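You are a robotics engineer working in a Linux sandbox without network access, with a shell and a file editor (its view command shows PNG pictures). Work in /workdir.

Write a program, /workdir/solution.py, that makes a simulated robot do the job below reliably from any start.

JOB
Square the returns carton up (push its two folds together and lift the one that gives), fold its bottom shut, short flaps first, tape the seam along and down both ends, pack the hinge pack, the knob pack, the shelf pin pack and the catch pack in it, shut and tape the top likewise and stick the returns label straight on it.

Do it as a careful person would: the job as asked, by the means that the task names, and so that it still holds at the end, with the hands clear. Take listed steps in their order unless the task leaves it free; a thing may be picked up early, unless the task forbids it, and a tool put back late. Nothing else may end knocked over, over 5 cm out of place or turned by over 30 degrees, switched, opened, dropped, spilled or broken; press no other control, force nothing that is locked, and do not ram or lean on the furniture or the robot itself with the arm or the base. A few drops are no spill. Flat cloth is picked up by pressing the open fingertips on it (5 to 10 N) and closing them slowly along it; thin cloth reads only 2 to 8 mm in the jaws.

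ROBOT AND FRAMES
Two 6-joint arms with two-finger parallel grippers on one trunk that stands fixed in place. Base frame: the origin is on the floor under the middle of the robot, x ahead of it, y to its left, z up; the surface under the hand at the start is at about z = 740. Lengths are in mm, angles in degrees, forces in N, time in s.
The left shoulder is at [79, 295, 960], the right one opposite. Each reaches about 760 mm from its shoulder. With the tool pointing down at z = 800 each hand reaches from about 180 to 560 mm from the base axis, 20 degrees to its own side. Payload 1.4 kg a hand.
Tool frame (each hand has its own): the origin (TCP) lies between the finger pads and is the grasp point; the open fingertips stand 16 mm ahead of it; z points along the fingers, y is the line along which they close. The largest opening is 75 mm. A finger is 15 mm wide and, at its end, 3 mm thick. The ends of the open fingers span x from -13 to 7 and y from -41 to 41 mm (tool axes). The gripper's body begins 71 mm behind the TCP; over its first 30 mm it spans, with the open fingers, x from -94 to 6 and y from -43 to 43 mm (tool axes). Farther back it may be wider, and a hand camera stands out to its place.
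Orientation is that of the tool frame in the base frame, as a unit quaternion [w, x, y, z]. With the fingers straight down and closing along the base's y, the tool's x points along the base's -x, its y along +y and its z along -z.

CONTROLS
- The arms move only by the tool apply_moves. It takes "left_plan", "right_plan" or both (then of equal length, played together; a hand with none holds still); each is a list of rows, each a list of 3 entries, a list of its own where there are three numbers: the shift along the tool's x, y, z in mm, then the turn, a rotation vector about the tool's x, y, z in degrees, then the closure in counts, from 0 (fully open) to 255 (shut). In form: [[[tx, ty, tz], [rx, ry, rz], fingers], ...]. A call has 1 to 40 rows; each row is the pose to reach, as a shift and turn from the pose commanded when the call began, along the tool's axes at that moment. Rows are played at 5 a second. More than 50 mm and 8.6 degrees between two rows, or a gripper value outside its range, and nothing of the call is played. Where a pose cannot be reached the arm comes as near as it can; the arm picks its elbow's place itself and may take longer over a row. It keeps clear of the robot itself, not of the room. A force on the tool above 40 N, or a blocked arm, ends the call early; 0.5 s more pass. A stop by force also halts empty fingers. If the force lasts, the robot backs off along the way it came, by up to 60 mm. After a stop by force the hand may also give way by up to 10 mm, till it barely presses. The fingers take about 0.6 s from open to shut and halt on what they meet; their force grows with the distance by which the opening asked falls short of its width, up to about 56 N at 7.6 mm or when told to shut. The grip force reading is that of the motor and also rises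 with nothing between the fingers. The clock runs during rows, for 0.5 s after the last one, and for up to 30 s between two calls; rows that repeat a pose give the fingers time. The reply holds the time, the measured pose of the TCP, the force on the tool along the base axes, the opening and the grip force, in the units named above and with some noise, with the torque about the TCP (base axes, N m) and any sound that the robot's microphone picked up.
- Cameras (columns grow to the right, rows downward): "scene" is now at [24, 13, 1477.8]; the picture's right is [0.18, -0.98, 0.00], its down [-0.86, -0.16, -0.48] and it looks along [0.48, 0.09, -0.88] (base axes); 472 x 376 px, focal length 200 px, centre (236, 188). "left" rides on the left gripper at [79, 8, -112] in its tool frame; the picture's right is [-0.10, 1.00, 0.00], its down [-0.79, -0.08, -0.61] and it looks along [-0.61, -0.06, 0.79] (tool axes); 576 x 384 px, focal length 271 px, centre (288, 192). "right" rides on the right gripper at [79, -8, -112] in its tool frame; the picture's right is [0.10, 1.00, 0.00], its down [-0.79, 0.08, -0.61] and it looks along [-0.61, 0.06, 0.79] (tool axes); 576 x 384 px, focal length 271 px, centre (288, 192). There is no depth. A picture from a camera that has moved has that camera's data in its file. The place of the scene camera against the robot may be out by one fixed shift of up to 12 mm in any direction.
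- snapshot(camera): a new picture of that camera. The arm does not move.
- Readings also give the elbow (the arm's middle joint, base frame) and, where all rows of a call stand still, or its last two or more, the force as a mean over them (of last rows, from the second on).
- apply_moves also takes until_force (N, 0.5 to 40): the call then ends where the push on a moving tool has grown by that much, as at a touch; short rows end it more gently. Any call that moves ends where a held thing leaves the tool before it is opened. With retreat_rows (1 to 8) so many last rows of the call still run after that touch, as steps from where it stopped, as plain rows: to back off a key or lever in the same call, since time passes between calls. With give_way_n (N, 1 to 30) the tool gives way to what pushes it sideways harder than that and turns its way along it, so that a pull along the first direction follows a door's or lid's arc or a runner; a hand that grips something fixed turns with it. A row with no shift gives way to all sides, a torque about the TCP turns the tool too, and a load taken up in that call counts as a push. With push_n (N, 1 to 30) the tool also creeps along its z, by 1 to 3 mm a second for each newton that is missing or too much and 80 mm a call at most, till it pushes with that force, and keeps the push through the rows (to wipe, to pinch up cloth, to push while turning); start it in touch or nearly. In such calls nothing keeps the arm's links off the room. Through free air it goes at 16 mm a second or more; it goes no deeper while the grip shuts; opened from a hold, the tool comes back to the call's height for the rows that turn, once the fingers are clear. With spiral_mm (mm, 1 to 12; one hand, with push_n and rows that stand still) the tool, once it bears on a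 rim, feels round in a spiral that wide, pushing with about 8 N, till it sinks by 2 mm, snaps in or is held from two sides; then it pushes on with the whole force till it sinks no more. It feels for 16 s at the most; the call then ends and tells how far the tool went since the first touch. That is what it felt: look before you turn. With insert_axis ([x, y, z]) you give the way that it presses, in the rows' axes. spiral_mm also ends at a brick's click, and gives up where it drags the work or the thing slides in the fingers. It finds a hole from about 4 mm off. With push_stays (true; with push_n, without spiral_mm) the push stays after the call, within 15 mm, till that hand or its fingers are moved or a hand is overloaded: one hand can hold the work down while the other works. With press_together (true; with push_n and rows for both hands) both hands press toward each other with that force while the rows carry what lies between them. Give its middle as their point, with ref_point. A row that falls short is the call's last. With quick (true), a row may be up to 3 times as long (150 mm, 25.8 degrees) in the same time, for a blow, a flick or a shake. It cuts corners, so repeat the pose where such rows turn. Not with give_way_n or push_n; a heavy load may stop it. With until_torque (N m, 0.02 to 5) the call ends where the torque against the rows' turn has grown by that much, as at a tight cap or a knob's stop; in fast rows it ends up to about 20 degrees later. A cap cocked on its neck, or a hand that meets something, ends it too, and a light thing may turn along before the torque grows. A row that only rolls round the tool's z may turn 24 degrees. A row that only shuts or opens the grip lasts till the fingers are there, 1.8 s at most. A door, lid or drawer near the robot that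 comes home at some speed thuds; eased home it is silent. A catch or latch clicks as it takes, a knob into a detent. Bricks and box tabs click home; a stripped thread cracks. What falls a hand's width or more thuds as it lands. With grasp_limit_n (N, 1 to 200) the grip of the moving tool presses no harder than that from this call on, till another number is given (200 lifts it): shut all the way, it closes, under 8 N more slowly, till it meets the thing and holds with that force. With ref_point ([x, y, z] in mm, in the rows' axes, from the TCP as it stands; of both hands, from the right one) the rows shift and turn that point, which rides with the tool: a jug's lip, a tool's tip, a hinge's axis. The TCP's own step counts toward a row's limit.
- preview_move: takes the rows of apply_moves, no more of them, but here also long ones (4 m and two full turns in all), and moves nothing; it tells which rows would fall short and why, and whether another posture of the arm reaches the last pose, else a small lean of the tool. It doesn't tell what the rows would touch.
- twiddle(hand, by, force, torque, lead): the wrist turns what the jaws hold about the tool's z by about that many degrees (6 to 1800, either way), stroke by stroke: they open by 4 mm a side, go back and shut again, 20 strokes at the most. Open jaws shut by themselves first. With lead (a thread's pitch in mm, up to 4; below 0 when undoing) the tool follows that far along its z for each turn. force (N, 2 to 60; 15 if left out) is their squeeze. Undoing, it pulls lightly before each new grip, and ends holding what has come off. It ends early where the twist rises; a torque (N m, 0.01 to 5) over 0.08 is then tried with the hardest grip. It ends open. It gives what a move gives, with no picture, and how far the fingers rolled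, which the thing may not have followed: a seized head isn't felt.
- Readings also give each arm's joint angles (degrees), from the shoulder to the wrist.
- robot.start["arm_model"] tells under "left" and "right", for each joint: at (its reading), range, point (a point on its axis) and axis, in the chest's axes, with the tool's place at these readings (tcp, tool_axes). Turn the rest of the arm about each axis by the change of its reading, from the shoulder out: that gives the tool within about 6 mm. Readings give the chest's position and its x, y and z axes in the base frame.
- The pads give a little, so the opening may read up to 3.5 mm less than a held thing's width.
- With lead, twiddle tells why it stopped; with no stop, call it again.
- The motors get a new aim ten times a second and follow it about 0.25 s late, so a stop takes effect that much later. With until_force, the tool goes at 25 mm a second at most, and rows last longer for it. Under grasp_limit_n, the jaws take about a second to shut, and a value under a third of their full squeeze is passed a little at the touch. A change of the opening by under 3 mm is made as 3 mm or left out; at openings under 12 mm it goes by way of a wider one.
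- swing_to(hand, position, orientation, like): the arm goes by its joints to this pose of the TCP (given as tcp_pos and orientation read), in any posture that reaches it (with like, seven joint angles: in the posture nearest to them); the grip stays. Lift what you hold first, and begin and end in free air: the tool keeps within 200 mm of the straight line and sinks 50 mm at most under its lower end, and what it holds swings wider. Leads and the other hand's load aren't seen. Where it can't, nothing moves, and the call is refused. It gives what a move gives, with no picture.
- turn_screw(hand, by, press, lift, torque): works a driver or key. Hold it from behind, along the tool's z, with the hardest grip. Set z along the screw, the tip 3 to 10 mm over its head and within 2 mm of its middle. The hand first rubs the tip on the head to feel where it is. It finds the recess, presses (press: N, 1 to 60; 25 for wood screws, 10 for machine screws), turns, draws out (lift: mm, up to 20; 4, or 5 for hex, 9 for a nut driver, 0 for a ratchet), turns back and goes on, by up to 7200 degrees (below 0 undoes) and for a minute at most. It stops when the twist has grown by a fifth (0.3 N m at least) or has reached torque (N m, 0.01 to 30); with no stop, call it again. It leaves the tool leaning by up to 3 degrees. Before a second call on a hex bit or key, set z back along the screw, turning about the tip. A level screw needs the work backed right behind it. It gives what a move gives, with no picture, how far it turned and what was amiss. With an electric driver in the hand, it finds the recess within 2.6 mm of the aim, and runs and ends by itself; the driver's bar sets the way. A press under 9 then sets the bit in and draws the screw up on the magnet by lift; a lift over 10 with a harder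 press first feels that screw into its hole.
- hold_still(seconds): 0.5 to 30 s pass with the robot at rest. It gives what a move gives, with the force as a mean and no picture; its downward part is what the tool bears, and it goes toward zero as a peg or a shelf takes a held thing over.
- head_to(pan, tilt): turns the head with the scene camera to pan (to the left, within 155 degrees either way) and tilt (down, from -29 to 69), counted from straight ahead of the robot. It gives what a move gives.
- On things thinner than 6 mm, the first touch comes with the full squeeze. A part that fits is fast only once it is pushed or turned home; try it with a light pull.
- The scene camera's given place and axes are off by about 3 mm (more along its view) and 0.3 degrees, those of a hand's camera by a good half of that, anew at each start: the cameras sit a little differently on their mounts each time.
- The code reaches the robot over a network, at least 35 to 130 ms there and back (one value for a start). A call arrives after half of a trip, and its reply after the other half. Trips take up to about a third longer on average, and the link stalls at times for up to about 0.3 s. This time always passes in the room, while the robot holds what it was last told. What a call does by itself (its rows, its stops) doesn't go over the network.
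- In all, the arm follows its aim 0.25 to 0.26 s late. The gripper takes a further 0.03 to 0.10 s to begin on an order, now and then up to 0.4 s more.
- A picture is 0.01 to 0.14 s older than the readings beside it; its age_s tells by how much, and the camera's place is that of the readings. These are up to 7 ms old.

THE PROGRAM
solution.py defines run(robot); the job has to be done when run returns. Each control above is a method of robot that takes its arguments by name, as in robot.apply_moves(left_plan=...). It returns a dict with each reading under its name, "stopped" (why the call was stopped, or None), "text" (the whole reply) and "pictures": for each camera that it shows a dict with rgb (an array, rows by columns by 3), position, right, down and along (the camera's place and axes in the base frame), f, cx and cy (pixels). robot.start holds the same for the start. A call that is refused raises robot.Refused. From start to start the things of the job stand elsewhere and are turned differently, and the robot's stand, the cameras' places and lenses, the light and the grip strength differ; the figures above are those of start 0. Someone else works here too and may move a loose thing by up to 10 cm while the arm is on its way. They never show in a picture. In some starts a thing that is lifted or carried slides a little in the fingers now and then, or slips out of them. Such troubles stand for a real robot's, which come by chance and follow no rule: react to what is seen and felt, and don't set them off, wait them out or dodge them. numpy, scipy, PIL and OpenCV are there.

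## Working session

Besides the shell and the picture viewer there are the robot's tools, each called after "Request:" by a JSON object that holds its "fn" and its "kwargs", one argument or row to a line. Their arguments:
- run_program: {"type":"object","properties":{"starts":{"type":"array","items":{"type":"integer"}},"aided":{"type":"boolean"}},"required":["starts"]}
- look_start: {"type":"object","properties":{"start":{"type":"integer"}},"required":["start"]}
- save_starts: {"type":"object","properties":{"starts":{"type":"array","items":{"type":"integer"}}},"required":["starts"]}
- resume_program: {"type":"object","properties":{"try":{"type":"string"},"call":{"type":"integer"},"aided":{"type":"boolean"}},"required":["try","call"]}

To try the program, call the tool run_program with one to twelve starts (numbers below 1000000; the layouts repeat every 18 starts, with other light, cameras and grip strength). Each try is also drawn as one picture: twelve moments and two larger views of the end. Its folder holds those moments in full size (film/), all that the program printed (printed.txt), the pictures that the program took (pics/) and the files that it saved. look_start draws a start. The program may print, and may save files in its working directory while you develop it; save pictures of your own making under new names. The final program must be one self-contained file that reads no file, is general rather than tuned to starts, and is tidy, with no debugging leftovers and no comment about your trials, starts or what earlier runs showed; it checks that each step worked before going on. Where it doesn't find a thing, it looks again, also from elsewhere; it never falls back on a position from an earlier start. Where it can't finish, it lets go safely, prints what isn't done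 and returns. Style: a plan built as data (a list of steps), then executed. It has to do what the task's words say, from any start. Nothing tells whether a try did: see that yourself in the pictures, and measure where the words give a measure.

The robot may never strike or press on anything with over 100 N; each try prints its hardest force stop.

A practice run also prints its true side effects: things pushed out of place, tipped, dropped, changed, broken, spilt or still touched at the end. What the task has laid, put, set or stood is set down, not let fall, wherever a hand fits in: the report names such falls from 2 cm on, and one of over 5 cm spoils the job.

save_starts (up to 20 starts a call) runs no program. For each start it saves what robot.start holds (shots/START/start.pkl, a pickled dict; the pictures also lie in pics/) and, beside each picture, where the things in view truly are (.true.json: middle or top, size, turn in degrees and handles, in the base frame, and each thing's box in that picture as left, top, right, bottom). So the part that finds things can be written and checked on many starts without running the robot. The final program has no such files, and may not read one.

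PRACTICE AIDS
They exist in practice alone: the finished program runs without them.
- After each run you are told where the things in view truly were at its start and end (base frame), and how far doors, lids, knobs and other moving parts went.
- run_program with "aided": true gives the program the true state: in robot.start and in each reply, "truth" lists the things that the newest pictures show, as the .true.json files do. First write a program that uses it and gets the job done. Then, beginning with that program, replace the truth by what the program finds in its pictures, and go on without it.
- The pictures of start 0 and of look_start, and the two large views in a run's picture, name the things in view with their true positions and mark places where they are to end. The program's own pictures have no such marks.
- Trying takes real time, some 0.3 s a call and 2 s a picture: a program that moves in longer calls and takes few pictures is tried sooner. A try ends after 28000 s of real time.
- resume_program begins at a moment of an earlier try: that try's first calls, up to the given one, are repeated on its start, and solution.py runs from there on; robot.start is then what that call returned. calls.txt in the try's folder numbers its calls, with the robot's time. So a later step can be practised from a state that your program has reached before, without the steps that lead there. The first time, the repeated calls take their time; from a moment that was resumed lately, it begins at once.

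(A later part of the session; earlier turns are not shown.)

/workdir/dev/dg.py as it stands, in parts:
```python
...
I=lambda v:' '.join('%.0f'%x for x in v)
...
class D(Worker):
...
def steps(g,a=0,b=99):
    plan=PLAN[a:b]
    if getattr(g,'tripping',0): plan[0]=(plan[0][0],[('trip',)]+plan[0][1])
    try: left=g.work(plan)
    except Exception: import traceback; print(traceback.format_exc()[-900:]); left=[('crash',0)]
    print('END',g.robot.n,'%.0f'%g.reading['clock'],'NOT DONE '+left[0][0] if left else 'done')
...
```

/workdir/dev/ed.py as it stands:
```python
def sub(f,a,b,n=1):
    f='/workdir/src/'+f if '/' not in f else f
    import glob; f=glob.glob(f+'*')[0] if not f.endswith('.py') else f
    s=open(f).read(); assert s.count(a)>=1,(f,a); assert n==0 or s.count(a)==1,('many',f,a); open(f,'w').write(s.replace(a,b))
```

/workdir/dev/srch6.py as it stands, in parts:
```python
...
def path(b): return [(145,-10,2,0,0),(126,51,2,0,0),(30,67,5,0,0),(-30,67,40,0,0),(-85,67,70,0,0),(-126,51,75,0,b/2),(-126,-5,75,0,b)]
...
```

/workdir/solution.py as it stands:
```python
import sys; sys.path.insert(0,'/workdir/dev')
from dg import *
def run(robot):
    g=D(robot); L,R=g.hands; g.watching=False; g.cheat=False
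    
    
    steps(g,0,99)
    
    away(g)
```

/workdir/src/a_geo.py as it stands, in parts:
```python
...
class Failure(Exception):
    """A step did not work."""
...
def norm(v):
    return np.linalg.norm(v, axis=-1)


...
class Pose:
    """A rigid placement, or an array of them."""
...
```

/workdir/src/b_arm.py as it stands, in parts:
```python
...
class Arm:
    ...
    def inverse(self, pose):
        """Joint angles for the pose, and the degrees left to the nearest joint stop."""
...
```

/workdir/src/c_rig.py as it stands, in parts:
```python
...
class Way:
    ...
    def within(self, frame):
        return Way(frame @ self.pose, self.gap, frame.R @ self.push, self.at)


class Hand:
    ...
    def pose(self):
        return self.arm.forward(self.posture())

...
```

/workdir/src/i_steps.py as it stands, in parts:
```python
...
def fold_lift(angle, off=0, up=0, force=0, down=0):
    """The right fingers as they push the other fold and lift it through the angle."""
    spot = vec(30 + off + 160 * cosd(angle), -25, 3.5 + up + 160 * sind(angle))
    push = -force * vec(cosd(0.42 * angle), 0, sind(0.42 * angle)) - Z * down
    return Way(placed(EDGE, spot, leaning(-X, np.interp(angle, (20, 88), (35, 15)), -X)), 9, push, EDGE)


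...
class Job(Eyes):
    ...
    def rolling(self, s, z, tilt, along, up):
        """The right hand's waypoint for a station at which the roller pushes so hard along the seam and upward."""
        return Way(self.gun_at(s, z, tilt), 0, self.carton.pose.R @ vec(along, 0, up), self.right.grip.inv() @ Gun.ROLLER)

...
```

Request:
{"fn": "resume_program", "kwargs": {
  "try": "133_start68",
  "call": 104,
  "aided": true
}}

```text
start 68: the program ran to its end; ended at 372 s after 69 calls; force stops 0; side effects: none; picture: runs/139_start68/film.png
truly, at the start (base frame, mm): returns carton middle [373.0, -15.0, 742.0], turned -86.0 degrees; hinge pack middle [339.0, 206.0, 760.0], turned -103.0 degrees; returns carton inside top [326.0, -18.0, 823.0], turned -86.0 degrees; knob pack middle [315.0, 393.0, 759.0], turned 15.0 degrees; shelf pin pack middle [447.0, 179.0, 755.0], turned -89.0 degrees; catch pack middle [496.0, 285.0, 757.0], turned -33.0 degrees; returns label middle [565.0, 155.0, 815.0], turned -82.0 degrees; returns carton front bottom flap middle [279.0, -21.0, 742.0], turned to 0.0 degrees (shut 90.0, open 0.0); returns carton left bottom flap middle [281.0, 9.0, 748.0], turned to 0.0 degrees (shut 90.0, open 0.0); returns carton left wall middle [371.0, 15.0, 748.0], turned to 2.0 degrees (shut 90.0, open 0.0); returns carton back bottom flap middle [290.0, -181.0, 751.0], turned to 0.0 degrees (shut 90.0, open 0.0); returns carton back wall middle [384.0, -175.0, 751.0], turned to 178.0 degrees (shut 90.0, open 0.0); returns carton left top flap middle [461.0, 21.0, 748.0], turned to 0.0 degrees (shut 90.0, open 0.0); returns carton front top flap middle [467.0, -9.0, 742.0], turned to 0.0 degrees (shut 90.0, open 0.0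); returns carton back top flap middle [477.0, -168.0, 751.0], turned to 0.0 degrees (shut 90.0, open 0.0); label feeder middle [591.0, 159.0, 777.0], turned -82.0 degrees
truly, at the end (base frame, mm): catch pack middle [496.0, 285.0, 757.0], turned -33.0 degrees; returns label middle [565.0, 155.0, 815.0], turned -82.0 degrees
truly, parts that move: returns carton front bottom flap turns from 90 (shut) to 0 (open) degrees: 0 at the start, 0 to 3.5 on the way, 1.2 at the end; returns carton left bottom flap turns from 90 (shut) to 0 (open) degrees: 0 at the start, 0 to 1.3 on the way, 1.3 at the end; returns carton left wall turns from 90 (shut) to 0 (open) degrees: 2 at the start, 2 to 135 on the way, 86.2 at the end; returns carton back bottom flap turns from 90 (shut) to 0 (open) degrees: 0 at the start, 0 to 0.1 on the way, 0.1 at the end; returns carton back wall turns from 90 (shut) to 0 (open) degrees: 178 at the start, 45 to 178 on the way, 93.8 at the end; returns carton left top flap turns from 90 (shut) to 0 (open) degrees: 0 at the start, 0 to 1.4 on the way, 1.4 at the end; returns carton front top flap turns from 90 (shut) to 0 (open) degrees: 0 at the start, 0 to 1.1 on the way, 1.1 at the end; returns carton back top flap turns from 90 (shut) to 0 (open) degrees: 0 at the start, -0.6 to 0.1 on the way, -0.5 at the end
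```

```bash
cd /workdir; ./lg 1 200 | tail -50
```

```text
/workdir/runs/139_start68
STEP 2 square the carton up 104
   look 105 s 0.76 carton 377 -150 784 y-99 [57 0 0 0 0] moved 1 0
== slide at call 105, clock 226, real 2, cpu 1
   look 110 slr 0.77 carton 374 -149 788 y-99 [54 0 0 0 0] ERR -1 -1 -3|-1 0 -0 [-1 0 0 -0 -1] moved 6 0
   ## 113 floor -15.6 -5.2 -3.0 sole [ 27.    0.5 -14.6] carton 375 -148 791 y-99 [54 -0 -0 0 1] z -99 15 0 F -0 1 10 | 0 -0 1
   ## 115 40 carton 380 -121 799 y-100 [46 -0 -0 0 1] z -98 17 0 F 0 3 9 | 2 -3 -0
   ## 117 55 carton 383 -107 812 y-99 [34 -0 -0 0 1] z -99 16 0 F -1 0 7 | 0 -0 -2
   ## 119 70 carton 386 -89 822 y-99 [19 -0 -0 0 1] z -99 16 0 F 1 3 11 | -1 -1 -0
   ## 121 86 carton 391 -69 827 y-99 [4 -0 -0 0 1] z -99 15 0 F -3 3 10 | -4 -2 -2
   ## 125 136 carton 397 -42 797 y-106 [49 -0 -0 0 1] z -96 27 0 F 1 0 -2 | -2 -1 1
   look 129 slr 0.70 carton 397 -43 795 y-105 [49 0 0 0 0] ERR -1 -1 -2|-1 0 0 [0 0 0 -0 -1] moved 52 6
square the carton up: the carton has not stayed square
   look 136 s 0.77 carton 399 -44 791 y-106 [50 0 0 0 0] moved 4 0
   ## 146 floor leans 49:0.74 -7:0.31 11:0.35 29:0.39 47:0.70 49:0.74 49:0.73 None None F 0 -0 0 | 0 -1 -1
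   look 146 lrs 0.74 carton 397 -44 795 y-106 [49 0 0 0 0] moved 4 0
== recovered at call 146, clock 322, real 128, cpu 23
   look 147 s 0.78 carton 399 -44 791 y-105 [50 0 0 0 0] moved 4 0
== slide at call 147, clock 322, real 129, cpu 24
   look 152 slr 0.77 carton 396 -44 794 y-106 [49 0 0 0 0] ERR -1 -2 -2|-1 0 0 [-0 0 0 -0 -1] moved 4 0
   ## 155 floor 6.7 4.8 17.9 sole [  5.1  -1.1 -16.5] carton 397 -42 797 y-106 [49 -0 -0 0 1] z -96 27 0 F -2 -4 15 | 0 -0 1
   ## 157 55 carton 402 -26 810 y-106 [35 -0 -0 0 1] z -96 27 0 F -0 0 6 | 1 -1 -2
   ## 159 70 carton 406 -10 820 y-106 [19 -0 -0 0 1] z -96 27 0 F -1 -1 6 | -3 -2 -1
   ## 161 86 carton 411 7 824 y-106 [2 -0 -0 0 1] z -96 27 0 F 2 1 8 | -4 -3 0
   ## 165 136 carton 413 36 812 y-114 [-45 -1 0 0 4] z -91 40 -6 F -3 -1 -2 | -6 -8 14
   look 169 slr 0.75 carton 397 -15 823 y-113 [4 0 0 0 0] ERR -1 -2 -1|-1 0 0 [0 1 -1 -0 0] moved 15 8
== square at call 169, clock 362, real 198, cpu 26
STEP 15 take the hands away 169
== aside at call 171, clock 369, real 203, cpu 26
END 171 369 done
```

```bash
cd /workdir; python3 - <<'E'
import sys; sys.path.insert(0,'dev')
from ed import sub
sub('i', """        under, over = (0, 0) if flat else (-12, 4)
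""", """        under = 0 if flat else -12
""")
sub('i', """             [fold_lift(86, shift, over, 4), fold_lift(95, shift, over - 1, 3, 1), fold_lift(105, shift, -2, 2, 4)], step=10, rest=1)
""", """             [fold_lift(86, shift, 0, 4), fold_lift(95, shift, -1, 3, 1), fold_lift(105, shift, -2, 2, 4)], step=10, rest=1)
""")
E
diff -r src bak/src136 | grep -v pyc; ./mk - 0 0 99; LOUD=60 W=330 timeout 560 ./drall
```

```text
diff -r src/i_steps.py bak/src136/i_steps.py
426c426
<                 play([fold_stop(0, 0, 0.8 * force, 6 if angle < 10 else 3) if flat else fold_stop(0, 0, 0.3 * force, 9)],
---
>                 play([fold_stop(0, 0, 0.8 * force, 6 if angle < 10 else 3)],

 0 park_gun 350 -660 20 slide 410 -210 -90 stand_up 430 -120 -82 park_gun 350 -660 769 20 turn_over  DRAG catch pack 513 266 757 -> 473 286 757 shift 55 440 -140 -86 park_gun 350 -660 20 shift 55 440 -140 795 -86 END 416 1026 done 
 1 park_gun 350 -660 20 slide 390 -260 -90  grip l stand the carton up: cost 62 room 16 18 28 35 53 38 38 36 33 20 clear 5 8 23 12 8 8 8 8 8 40 stand_up 430 -160 -86 park_gun 350 -660 20  plan l turn the carton: cost 63 room 23 13 15 16 15 14 11 3 9 7 7 clear 4 9 14 14 14 14 14 8 7 7 6 turn_over shift 55 430 -180 -86 park_gun 35
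 2 park_gun 350 -660 20 slide 400 -200 -90 stand_up 430 -130 -86 park_gun 350 -660 769 20 turn_over shift 55 430 -150 -90 park_gun 350 -660 769 20 shift 55 430 -150 795 -90 tape the top: the tape gun is stuck free_hands END 365 914 NOT DONE tape the top 
 3 park_gun 350 -660 20 slide 380 -260 -94 stand_up 400 -180 -90 park_gun 350 -660 769 20 turn_over shift 55 390 -160 -94 park_gun 350 -660 769 20 shift 55 390 -160 795 -94 tape the top: the tape gun is stuck free_hands END 355 881 NOT DONE tape the top 
 4 park_gun 350 -660 20 slide 410 -230 -90 stand_up 430 -120 -82 park_gun 350 -660 769 20 turn_over shift 55 440 -140 -86 park_gun 350 -660 769 20 shift 55 440 -140 795 -86 END 414 1034 done 
 5 park_gun 350 -660 20 slide 393 -177 -90  grip l stand the carton up: cost 64 room 10 14 17 25 47 43 42 39 37 24 clear 6 11 28 17 14 14 14 13 12 40 stand_up 430 -120 -82 park_gun 350 -660 20 turn_over shift 55 440 -140 -86 park_gun 350 -660 769 20 shift 55 440 -140 795 -86 END 407 1009 done 
 6 park_gun 350 -660 20 slide 410 -200 -94 stand_up 430 -130 -86 park_gun 350 -660 769 20 turn_over shift 55 440 -140 -86 park_gun 350 -660 769 20 shift 55 440 -140 795 -86 END 415 1030 done 
 7 park_gun 350 -660 20 slide 410 -220 -90 stand_up 420 -150 -86 park_gun 350 -660 769 20 turn_over shift 55 430 -150 -90 park_gun 350 -660 769 20 shift 55 430 -150 795 -90 tape the top: the tape gun is stuck free_hands END 365 909 NOT DONE tape the top 
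 8 park_gun 350 -660 20 slide 410 -200 -94 stand_up 430 -120 -82 park_gun 350 -660 769 20 turn_over shift 55 440 -140 -86 park_gun 350 -660 769 20 shift 55 440 -140 795 -86 END 414 1025 done 
 9 park_gun 350 -660 20 slide 410 -240 -94 stand_up 400 -140 -78 park_gun 350 -660 769 20 turn_over  DRAG shelf pin pack 564 -10 755 -> 524 -30 755 shift 55 440 -140 -86 park_gun 350 -660 20 shift 55 440 -140 795 -86 END 429 1062 done 
 10 park_gun 350 -660 20 slide 410 -200 -94 stand_up 430 -120 -86 park_gun 350 -660 769 20 turn_over  grip l move the hinge pack: cost 71 room 51 46 42 38 24 21 18 15 clear 5 13 28 45 41 45 45 45  DRAG knob pack 196 262 759 -> 266 222 759  DRAG shelf pin pack 373 201 755 -> 323 201 755 shift 55 430 -150 -90 park_gun 350 -660 20 
 11 park_gun 350 -660 20 slide 410 -200 -94 stand_up 430 -120 -82 park_gun 350 -660 769 20 turn_over shift 55 440 -140 -86 park_gun 350 -660 769 20 shift 55 440 -140 795 -86 END 414 1027 done 
 12 park_gun 350 -660 20 slide 410 -200 -94 stand_up 430 -120 -82 park_gun 350 -660 769 20 turn_over shift 55 440 -140 -86 park_gun 350 -660 769 20 shift 55 440 -140 795 -86 END 414 1024 done 
 13 park_gun 350 -660 20 slide 410 -196 -92 stand_up 430 -120 -82 park_gun 350 -660 769 20 turn_over shift 55 440 -140 -86 park_gun 350 -660 769 20 shift 55 440 -140 795 -86 END 423 1059 done 
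 14 park_gun 350 -660 20 slide 410 -200 -94 stand_up 430 -120 -82 park_gun 350 -660 769 20 turn_over  DRAG shelf pin pack 447 179 755 -> 407 159 755 shift 55 440 -140 -86 park_gun 350 -660 20 shift 55 440 -140 795 -86 END 418 1035 done 
 15 park_gun 350 -660 20 slide 420 -220 -98 stand_up 430 -120 -82 park_gun 350 -660 769 20 turn_over shift 55 440 -140 -86 park_gun 350 -660 769 20 shift 55 440 -140 795 -86 END 403 998 done 
 16 park_gun 350 -660 20 slide 400 -240 -90 stand_up 430 -150 -86 park_gun 350 -660 769 20 turn_over  DRAG catch pack 385 91 757 -> 345 71 757 shift 55 430 -160 -86 park_gun 350 -660 20 shift 55 430 -160 795 -86 tape the top: the tape gun is stuck free_hands END 369 919 NOT DONE tape the top 
 17 park_gun 350 -660 20 slide 410 -240 -90 stand_up 430 -140 -82 park_gun 350 -660 769 20 turn_over shift 55 440 -150 -86 park_gun 350 -660 769 20 shift 55 440 -150 795 -86 END 404 1014 done 
```

```bash
cd /workdir; cat dr; sed -n 1,75p dev/dg.py | cut -c1-190
```

```text
#!/usr/bin/env python3
# dry run of solution.py: perfect tracking; prints reach warnings
import os,sys,pickle,tempfile
os.environ['DRY']='1'; sys.path[:0]=['/workdir/dev','/workdir']
from dg import *
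import lay
LEAF={6:(819,-231,-90),13:(757,-68,-89)}
class Dry:
    class Refused(Exception): pass
    def __init__(s,n=5):
        s.n=n; s.start=pickle.load(open(f'/workdir/shots/{n}/start.pkl','rb')); T={**lay.load(n),**pickle.load(open(f'/workdir/sv/{n}/truth.pk','rb'))}
        if 'carton leaflet' not in T: T['carton leaflet']=dict(name='carton leaflet',centre=(*LEAF[n][:2],873),yaw=LEAF[n][2])
        s.start['truth']=list(T.values()); s.r=dict(s.start); s.r['text']=''; s.r['stopped']=None; s.r['truth']=None; s.width={h:0 for h in HANDS}
        s.cmd={h:Arm(h).forward(np.delete(np.array(s.r[h+'_joint angles']),2)) for h in HANDS}
    def set(s,h): s.r[h.name+'_joint angles']=list(np.insert(h.q,2,0)); s.r[h.name+'_finger_gap']=h.gap; s.cmd[h.name]=h.sent
    def apply_moves(s,**kw):
        for h in HANDS:
            if h+'_plan' in kw:
                p,r,c=kw[h+'_plan'][-1]; s.cmd[h]=s.cmd[h]@Pose(p,from_rotvec(r)); n=len(kw[h+'_plan'])
                s.r[h+'_joint angles']=list(np.insert(Arm(h).inverse(s.cmd[h])[0],2,0)); s.r[h+'_finger_gap']=max(s.width[h],round(75*(1-c/255),1))
        s.r['clock']+=n/5+.6
        return dict(s.r)
    def hold_still(s,**kw): return dict(s.r)
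    head_to=snapshot=hold_still
if __name__=='__main__':
    import solution
    os.chdir(tempfile.mkdtemp())
    for n in sys.argv[1:] or [5]: print('#### layout',n); solution.run(Dry(int(n)))
# debugging layer over the tidy sources
import sys,pickle,os,time,glob,builtins,zlib
sys.path.insert(0,'/workdir/src')
import importlib
for _m in sorted(glob.glob('/workdir/src/?_*.py')): _last=importlib.import_module(os.path.basename(_m)[:-3]); globals().update({k:v for k,v in vars(_last).items() if not k.startswith('__')})
DRY=os.environ.get('DRY')
def log(*a,**k):
    with open('log.txt','a') as f: builtins.print(*a,file=f)
if not DRY: print=_last.print=log
np.set_printoptions(precision=1,suppress=True,linewidth=220)
cv2.setNumThreads(1)
I=lambda v:' '.join('%.0f'%x for x in v)
TRUE={'carton':'returns carton','tape gun':'red tape gun','leaflet':'carton leaflet'}
TB={0:(540,-148),1:(495,-248),2:(537,-197),3:(539,-254),4:(632,-204),5:(547,-153),6:(634,-202),7:(543,-250),8:(588,-95),9:(536,-202),10:(502,-100),11:(546,-99),12:(536,-101),13:(547,-101),14
class Spy:
    def __init__(s,robot):
        s.r=robot; s.start=robot.start; s.Refused=robot.Refused; s.n=0; s.truth={}; s.fresh={}; s.note(robot.start,0)
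    def note(s,r,snap):
        if not snap: s.fresh={}
        if r.get('truth') is not None and (snap or not s.truth): s.fresh.update({t['name']:t for t in r['truth']}); s.truth.update(s.fresh)
    def __getattr__(s,name):
        def f(**kw):
            r=getattr(s.r,name)(**kw)
            if name!='preview_move': s.n+=1
            if name=='snapshot' and 'heard' in r.get('text',''): print('    (between calls)',[l for l in r['text'].split('\n') if 'heard' in l])
            s.note(r,name=='snapshot'); return r
        return f
def slim(p):
    q=copy.copy(p); q.hand=None
    for k in('edges','wide_edges','halved'): vars(q).pop(k,None)
    return q
def true_carton(T,old,gauge):
    """the carton by the truth, in the convention nearest to the old one"""
    W={k.split()[2]:t for k,t in T.items() if k.endswith('wall')}; out=[]
    for k,t in W.items():
        c,z=vec(*t['centre']),unit(vec(*t['axis'])); e=unit(vec(*t['pivot'])-c); a=180-t['now'] if k=='back' else t['now']
        if k=='back': u=e; d=rot(z,a)@u; n=np.cross(z,u); m=c-80*d-2*n
        else: d=e if k=='left' else -e; u=rot(z,-a)@d; sg=1 if k=='left' else -1; m=c+sg*110*u+sg*2*np.cross(d,z)
        out.append((m,u,z,d))
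    if not out: return None
    m,x,z,d=np.mean(out,axis=0); x0,z0=x,z
    z=z*np.sign(z@old.pose.R[:,2]+1e-6); x=x*np.sign(x@old.pose.R[:,0]+1e-6)
    P=Pose(m,axes(z,np.cross(z,x))); c=old.at(gauge@P); d=d*np.sign(d@P.R[:,1]); c.lean=atan2d(d@P.R[:,0],d@P.R[:,1])
    for k,t in T.items():
        if k.endswith('flap'):
            w=k.split(); end=(1 if w[3]=='bottom' else -1)*int(np.sign(z@z0)); kind=int(w[2] in('front','back'))
            side=(1 if w[2] in('right','back') else -1)*int(np.sign(np.cross(z0,x0)@P.R[:,1]) if kind else np.sign(x0@x))
            c.angles[end,kind,side]=t['now']
    return c
def why(hand,st,q):
    tool=np.vstack([hand.tool(st.gap,touching=True),st.load]); b=hand.arm.outline(q,tool); o=[(k.gaps(b).min(),'B'+I(k.pose.p)+'/'+I(2*k.half),b[k.gaps(b).argmin()],k.gaps(b).argmin()) for k
    if st.others is not None:
        d=norm(b[:,None,:3]-st.others[:,:3])-b[:,None,3]-st.others[:,3]; i,j=np.unravel_index(d.argmin(),d.shape); o.append((d.min(),'other '+I(st.others[j]),b[i],i))
    m=min(o,key=lambda t:t[0]); return f'{m[0]:.0f} {m[1]} ball {m[3]}/{len(b)} {I(m[2])}'
WHY=os.environ.get('WHY','@')
class D(Worker):
    verbose=False; mem={}; gauge=Pose(); watching=False; cheat=True; looks_=0
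    def __init__(s,robot):
        super().__init__(Spy(robot)); s.t0=time.time()
    SKIP=('play','split','robot','reading','t0','mem','verbose','watching','cheat')
    def keep(s):
        if DRY: return
        s.mem[s.robot.n]=zlib.compress(pickle.dumps((s.robot.truth,{k:v for k,v in s.__dict__.items() if k not in s.SKIP})))
        with open('states.pk','ab') as f: pickle.dump((s.robot.n,s.mem[s.robot.n]),f)
    def mark(s,n):
        if DRY: return print('=',n,end=' ') if n not in('slide','stand_up','shift 55','park_gun') else print('=',n,I(s.carton.pose.p if n!='park_gun' else s.gun.pose.p),I([(s.carton if n!='p
        s.keep(); print(f'== {n} at call {s.robot.n}, clock {s.reading["clock"]:.0f}, real {time.time()-s.t0:.0f}, cpu {time.process_time():.0f}')
    def act(s,*a):
        n=s.robot.n; super().act(*a)
        if s.robot.n>n or DRY: s.mark(' '.join(map(str,a)))
    def drag(s,hand,pack,*b):
        a=pack.pose.p; super().drag(hand,pack,*b); print('  DRAG',pack.name,I(a),'->',I(pack.pose.p))
    def trip(s):
        if s.tripping: s.tripping=False; raise Failure('trip')
    def recover(s):
```

```bash
cd /workdir; cat > /tmp/t.py <<'E'
import os,sys
os.environ['DRY']='1'; sys.path[:0]=['/workdir/dev','/workdir']
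import importlib.machinery as m
dr=m.SourceFileLoader('dr','/workdir/dr').load_module()
from dg import *
import tempfile; os.chdir(tempfile.mkdtemp())
def roll(self,*stations):
    hand,bias=self.right,np.zeros(3)
    for st in stations:
        way=self.rolling(*st)
        free = np.eye(3) - np.outer(way.push, way.push) / (way.push @ way.push + 1e-9)
        for limit in (40,22,16):
            self.go(hand, way.within(Pose(free @ bias)), step=9, turn=4, rest=1)
            lag = free @ (way.pose @ way.at - hand.pose() @ way.at)
            q,room=hand.arm.inverse(way.pose)
            print('\n   roll',st,'lag',I(lag),'bias',I(bias),'room',I([room]),'q',I(q),end='')
            if norm(lag) > limit: raise Failure("stuck")
            bias = free @ bias + 0.7 * lag * min(1, 15 / (norm(lag) + 1e-9))
            if norm(lag) < 8: break
D.roll=roll
r=dr.Dry(int(sys.argv[1])); g=D(r); steps(g,0,13)
E
python3 /tmp/t.py 2 | tail -32 | cut -c1-200
```

```text
= turn_over = stow hinge pack = stow knob pack = stow shelf pin pack = stow catch pack = shift 55 430 -150 795 -90   plan l fold the flaps: cost 31 room 19 21 21 7 9 clear 28 12 12 12 8
= tip_short = fold_short 134 = fold_long 1 = fold_long -1 = crease_long = park_gun 350 -660 769 20 = shift 55 430 -150 795 -90 
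   roll (140, 14, 3, 0, 0) lag -18 3 -20 bias 0 0 0 room 15 q -2 -19 160 -47 88 -3
   roll (140, 14, 3, 0, 0) lag -11 2 -12 bias -7 1 -8 room 15 q -2 -19 160 -47 88 -3
   roll (140, 14, 3, 0, 0) lag -4 1 -4 bias -14 2 -15 room 15 q -2 -19 160 -47 88 -3
   roll (126, 14, 3, -7, 0) lag 4 -0 -6 bias -17 2 -18 room 15 q 1 -19 160 -47 91 -3
   roll (126, 37, 3, -7, 0) lag 1 -0 -2 bias -14 -0 -23 room 19 q 1 -23 156 -39 91 -3
   roll (128, 70, 3, -1, 0) lag -4 -0 4 bias -13 -0 -24 room 25 q 1 -28 150 -28 91 -3
   roll (100, 70, 3, 0, 0) lag -1 -1 2 bias -16 -0 -21 room 25 q 8 -27 150 -29 98 -2
   roll (92, 66, 3, 0, -8) lag 28 8 0 bias -17 -0 -20 room 25 q 10 -26 150 -30 101 -2
   roll (92, 66, 3, 0, -8) lag 18 5 0 bias -7 2 -0 room 25 q 10 -26 150 -30 101 -2
   roll (92, 66, 3, 0, -8) lag 8 2 0 bias 3 5 0 room 25 q 10 -26 150 -30 101 -2
   roll (40, 66, 3, 0, -9) lag 5 5 0 bias 9 7 0 room 27 q 23 -22 148 -32 113 -1
   roll (-10, 64, 30, 0, -9) lag 3 -6 0 bias 0 0 0 room 36 q 51 5 130 -39 142 -26
   roll (-50, 63, 60, 0, -8) lag -5 -14 0 bias 2 -4 0 room 23 q 62 37 106 -47 155 -55
   roll (-50, 63, 60, 0, -8) lag -2 -4 0 bias -1 -13 0 room 23 q 62 37 106 -47 155 -55
   roll (-80, 63, 84, 0, -8) lag -0 4 0 bias -3 -16 0 room 19 q 66 62 84 -52 159 -81
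   roll (-104, 63, 85, 0, -8) lag 0 2 0 bias -3 -13 0 room 18 q 67 67 74 -47 160 -82
   roll (-110, 66, 85, 0, -1) lag 3 12 -0 bias -3 -12 0 room 18 q 68 67 72 -46 160 -82
   roll (-110, 66, 85, 0, -1) lag 1 4 -0 bias -1 -4 -0 room 18 q 68 67 72 -46 160 -82
   roll (-140, 66, 85, 0, 0) lag 1 2 -13 bias -0 -1 -0 room 17 q 69 73 60 -40 161 -82
   roll (-140, 66, 85, 0, 0) lag 0 1 -4 bias 0 1 -9 room 17 q 69 73 60 -40 161 -82
   roll (-140, 36, 85, 0, 0) lag -0 -0 -1 bias 1 1 -12 room 17 q 69 77 58 -42 161 -82
   roll (-126, 36, 85, 7, 0) lag 17 0 -21 bias 0 0 0 room 18 q 69 74 65 -46 160 -82
   roll (-126, 36, 85, 7, 0) lag 10 0 -13 bias 7 0 -8 room 18 q 69 74 65 -46 160 -82
   roll (-126, 36, 85, 7, 0) lag 4 0 -4 bias 13 0 -16 room 18 q 69 74 65 -46 160 -82
   roll (-126, 20, 78, 7, 0) lag 17 0 -26 bias 0 0 0 room 17 q 68 71 68 -44 161 -74
   roll (-126, 20, 78, 7, 0) lag 11 0 -17 bias 6 0 -9 room 17 q 68 71 68 -44 161 -74
   roll (-126, 20, 78, 7, 0) lag 5 0 -8 bias 12 0 -17 room 17 q 68 71 68 -44 161 -74
   roll (-126, 4, 70, 7, 0) lag 17 0 -29 bias 0 0 0 room 18 q 67 66 74 -45 160 -65
   roll (-126, 4, 70, 7, 0) lag 12 0 -20 bias 5 0 -9 room 18 q 67 66 74 -45 160 -65tape the top: stuck
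= free_hands END 365 914 NOT DONE tape the top
```

```bash
cd /workdir; python3 - <<'E'
import sys; sys.path.insert(0,'dev')
from ed import sub
sub('i', "def roll(self, *stations):", "def roll(self, stations):")
sub('i', """(-126, 4, 70, 3, 0)]
        try:""", """(-126, 4, 70, 3, 0)]
        ahead = iter(stations)
        try:""")
sub('i', """            while stations:
                self.roll(stations[0])
                stations.pop(0)
""", """            self.roll(ahead)
""")
sub('i', "self.roll(*[(*station[:3], 4, 0) for station in stations[:-1]])", "self.roll([(*station[:3], 4, 0) for station in ahead])")
sub('i', """        self.roll((140, 14, 3, 0, 0), (126, 14, 3, -7, 0), (126, 37, 3, -7, 0), (128, 70, 3, -1, 0), (100, 70, 3, 0, 0),
                  (92, 66, 3, 0, -8), (40, 66, 3, 0, -9))""", """        self.roll([(140, 14, 3, 0, 0), (126, 14, 3, -7, 0), (126, 37, 3, -7, 0), (128, 70, 3, -1, 0), (100, 70, 3, 0, 0),
                   (92, 66, 3, 0, -8), (40, 66, 3, 0, -9)])""")
sub('i', """        self.roll((-10, 64, 30, 0, -9), (-50, 63, 60, 0, -8), (-80, 63, 84, 0, -8), (-104, 63, 85, 0, -8),
                  (-110, 66, 85, 0, -1), (-140, 66, 85, 0, 0), (-140, 36, 85, 0, 0))""", """        self.roll([(-10, 64, 30, 0, -9), (-50, 63, 60, 0, -8), (-80, 63, 84, 0, -8), (-104, 63, 85, 0, -8),
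                   (-110, 66, 85, 0, -1), (-140, 66, 85, 0, 0), (-140, 36, 85, 0, 0)])""")
E
grep -n "roll(" src/*.py dev/dg.py; LOUD=60 W=400 timeout 500 ./drall 2 3 7 16 1 10
PRE='old=Way(L.aim.pose,0,L.aim.push,TIP); type(g).pin_beside=lambda s,x:old; g.roll_down(); g.cut_off(); g.inspect_tape()' ./mk 133_start101 249 99 99
```

```text
src/c_rig.py:185:                                          orientation=np.roll(Rotation.from_matrix(hand.sent.R).as_quat(), 1).tolist(),
src/i_steps.py:822:    def roll(self, stations):
src/i_steps.py:868:            self.roll(ahead)
src/i_steps.py:874:        self.roll([(*station[:3], 4, 0) for station in ahead])
src/i_steps.py:908:        self.roll([(140, 14, 3, 0, 0), (126, 14, 3, -7, 0), (126, 37, 3, -7, 0), (128, 70, 3, -1, 0), (100, 70, 3, 0, 0),
src/i_steps.py:913:        self.roll([(-10, 64, 30, 0, -9), (-50, 63, 60, 0, -8), (-80, 63, 84, 0, -8), (-104, 63, 85, 0, -8),

 2 park_gun 350 -660 20 slide 400 -200 -90 stand_up 430 -130 -86 park_gun 350 -660 769 20 turn_over shift 55 430 -150 -90 park_gun 350 -660 769 20 shift 55 430 -150 795 -90 END 405 1022 done 
 3 park_gun 350 -660 20 slide 380 -260 -94 stand_up 400 -180 -90 park_gun 350 -660 769 20 turn_over shift 55 390 -160 -94 park_gun 350 -660 769 20 shift 55 390 -160 795 -94 END 396 990 done 
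 7 park_gun 350 -660 20 slide 410 -220 -90 stand_up 420 -150 -86 park_gun 350 -660 769 20 turn_over shift 55 430 -150 -90 park_gun 350 -660 769 20 shift 55 430 -150 795 -90 END 405 1016 done 
 16 park_gun 350 -660 20 slide 400 -240 -90 stand_up 430 -150 -86 park_gun 350 -660 769 20 turn_over  DRAG catch pack 385 91 757 -> 345 71 757 shift 55 430 -160 -86 park_gun 350 -660 20 shift 55 430 -160 795 -86 END 408 1026 done 
 1 park_gun 350 -660 20 slide 390 -260 -90  grip l stand the carton up: cost 62 room 16 18 28 35 53 38 38 36 33 20 clear 5 8 23 12 8 8 8 8 8 40 stand_up 430 -160 -86 park_gun 350 -660 20  plan l turn the carton: cost 63 room 23 13 15 16 15 14 11 3 9 7 7 clear 4 9 14 14 14 14 14 8 7 7 6 turn_over shift 55 430 -180 -86 park_gun 350 -660 20 shift 55 430 -180 795 -86 END 397 997 done 
 10 park_gun 350 -660 20 slide 410 -200 -94 stand_up 430 -120 -86 park_gun 350 -660 769 20 turn_over  grip l move the hinge pack: cost 71 room 51 46 42 38 24 21 18 15 clear 5 13 28 45 41 45 45 45  DRAG knob pack 196 262 759 -> 266 222 759  DRAG shelf pin pack 373 201 755 -> 323 201 755 shift 55 430 -150 -90 park_gun 350 -660 20 shift 55 430 -150 795 -90 END 414 1040 done 
```

Request:
{"fn": "resume_program", "kwargs": {
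  "try": "133_start101",
  "call": 249,
  "aided": true
}}

```text
start 101: the program ran to its end; ended at 514 s after 39 calls; force stops 0; side effects: none; picture: runs/140_start101/film.png
truly, at the start (base frame, mm): returns carton middle [361.0, -55.0, 742.0], turned -93.0 degrees; hinge pack middle [291.0, 230.0, 760.0], turned -175.0 degrees; returns carton inside top [314.0, -52.0, 823.0], turned -93.0 degrees; knob pack middle [292.0, 341.0, 759.0], turned -166.0 degrees; shelf pin pack middle [344.0, 143.0, 755.0], turned -167.0 degrees; catch pack middle [419.0, 300.0, 757.0], turned 14.0 degrees; returns label middle [549.0, 181.0, 815.0], turned -72.0 degrees; returns carton left bottom flap middle [273.0, -20.0, 748.0], turned to 0.0 degrees (shut 90.0, open 0.0); returns carton front bottom flap middle [267.0, -50.0, 742.0], turned to 0.0 degrees (shut 90.0, open 0.0); returns carton left wall middle [362.0, -25.0, 748.0], turned to 2.0 degrees (shut 90.0, open 0.0); returns carton back bottom flap middle [258.0, -209.0, 751.0], turned to 0.0 degrees (shut 90.0, open 0.0); returns carton left top flap middle [452.0, -30.0, 748.0], turned to 0.0 degrees (shut 90.0, open 0.0); returns carton back wall middle [352.0, -215.0, 751.0], turned to 178.0 degrees (shut 90.0, open 0.0); returns carton front top flap middle [454.0, -60.0, 742.0], turned to 0.0 degrees (shut 90.0, open 0.0); label feeder middle [574.0, 189.0, 777.0], turned -72.0 degrees; returns carton back top flap middle [445.0, -220.0, 751.0], turned to 0.0 degrees (shut 90.0, open 0.0)
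truly, at the end (base frame, mm): returns carton middle [361.0, -160.0, 874.0], turned -90.0 degrees; returns carton inside top [443.0, -160.0, 921.0], turned -90.0 degrees; returns carton front bottom flap middle [402.0, -160.0, 927.0], turned to 90.2 degrees (shut 90.0, open 0.0)
truly, parts that move: returns carton left bottom flap turns from 90 (shut) to 0 (open) degrees: 0 at the start, 0 to 127.3 on the way, 90 at the end; returns carton front bottom flap turns from 90 (shut) to 0 (open) degrees: 0 at the start, -5 to 90.3 on the way, 90.2 at the end; returns carton left wall turns from 90 (shut) to 0 (open) degrees: 2 at the start, 2 to 135 on the way, 89.9 at the end; returns carton back bottom flap turns from 90 (shut) to 0 (open) degrees: 0 at the start, -15.3 to 90.3 on the way, 90.2 at the end; returns carton left top flap turns from 90 (shut) to 0 (open) degrees: 0 at the start, 0 to 0 on the way, 0 at the end; returns carton back wall turns from 90 (shut) to 0 (open) degrees: 178 at the start, 45 to 178 on the way, 90.1 at the end; returns carton front top flap turns from 90 (shut) to 0 (open) degrees: 0 at the start, -2.3 to 3.2 on the way, -1 at the end; returns carton back top flap turns from 90 (shut) to 0 (open) degrees: 0 at the start, -0.5 to 3.9 on the way, 1.2 at the end
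```

```bash
cd /workdir; ./lg 1 200 | tail -30
```

```text
/workdir/runs/140_start101
[252] r p=433 190 956 e=0 0 0|0 -0 -0 F=-0 6 -7 g=22/52 q=67 67 59 -31 154 -85
    STOP 252 ['right hand out of reach, approached as far as the arm can: row 4 (row 4: the arm would meet the other arm; short by 9.0 mm and 2.0 degrees)']
   257 roll true -117 -19 33 t82 | fk -103 -16 35 t82 | aim -126 0 20 F -7 3 -6 c 17 -10 -1
   259 roll true -116 -15 30 t81 | fk -101 -12 31 t82 | aim -126 8 13 F 7 -3 -3 c 18 -10 -1
   261 roll true -116 -10 22 t81 | fk -99 -6 24 t82 | aim -126 15 6 F 4 -3 -2 c 20 -10 -1
   263 roll true -115 -6 0 t75 | fk -95 -2 3 t76 | aim -126 19 -13 F -3 1 -7 c 22 -10 -1
   265 roll true -115 -4 0 t75 | fk -95 -1 2 t76 | aim -126 20 -13 F -1 1 -7 c 22 -10 -1
    TEXT 267 ['heard: snap']
    anchor right -54 -7 29 -> -8 -1 -4 False
   look 272 sr 0.76 tape g 351 -662 832 y20 ERR -0 -0 -2|-1 3 -1 tilt3 moved 5 3
      slip 6 3 gap 21.8/52
   look 279 s 0.68 carton 447 -163 872 y-91 [2 84 85 42 51] moved 42 4
STEP 15 take the hands away 285
== aside at call 286, clock 511, real 101, cpu 5
END 286 511 done
```

```bash
cd /workdir; ./build; cp solution.py bak/solution_141.py; python3 -m pyflakes solution.py 2>/dev/null | head; python3 -c "import solution"; awk '{ if (length($0)>130) n++ } END {print n+0, "long lines"}' solution.py
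```

```text
2580 lines
8 long lines
```

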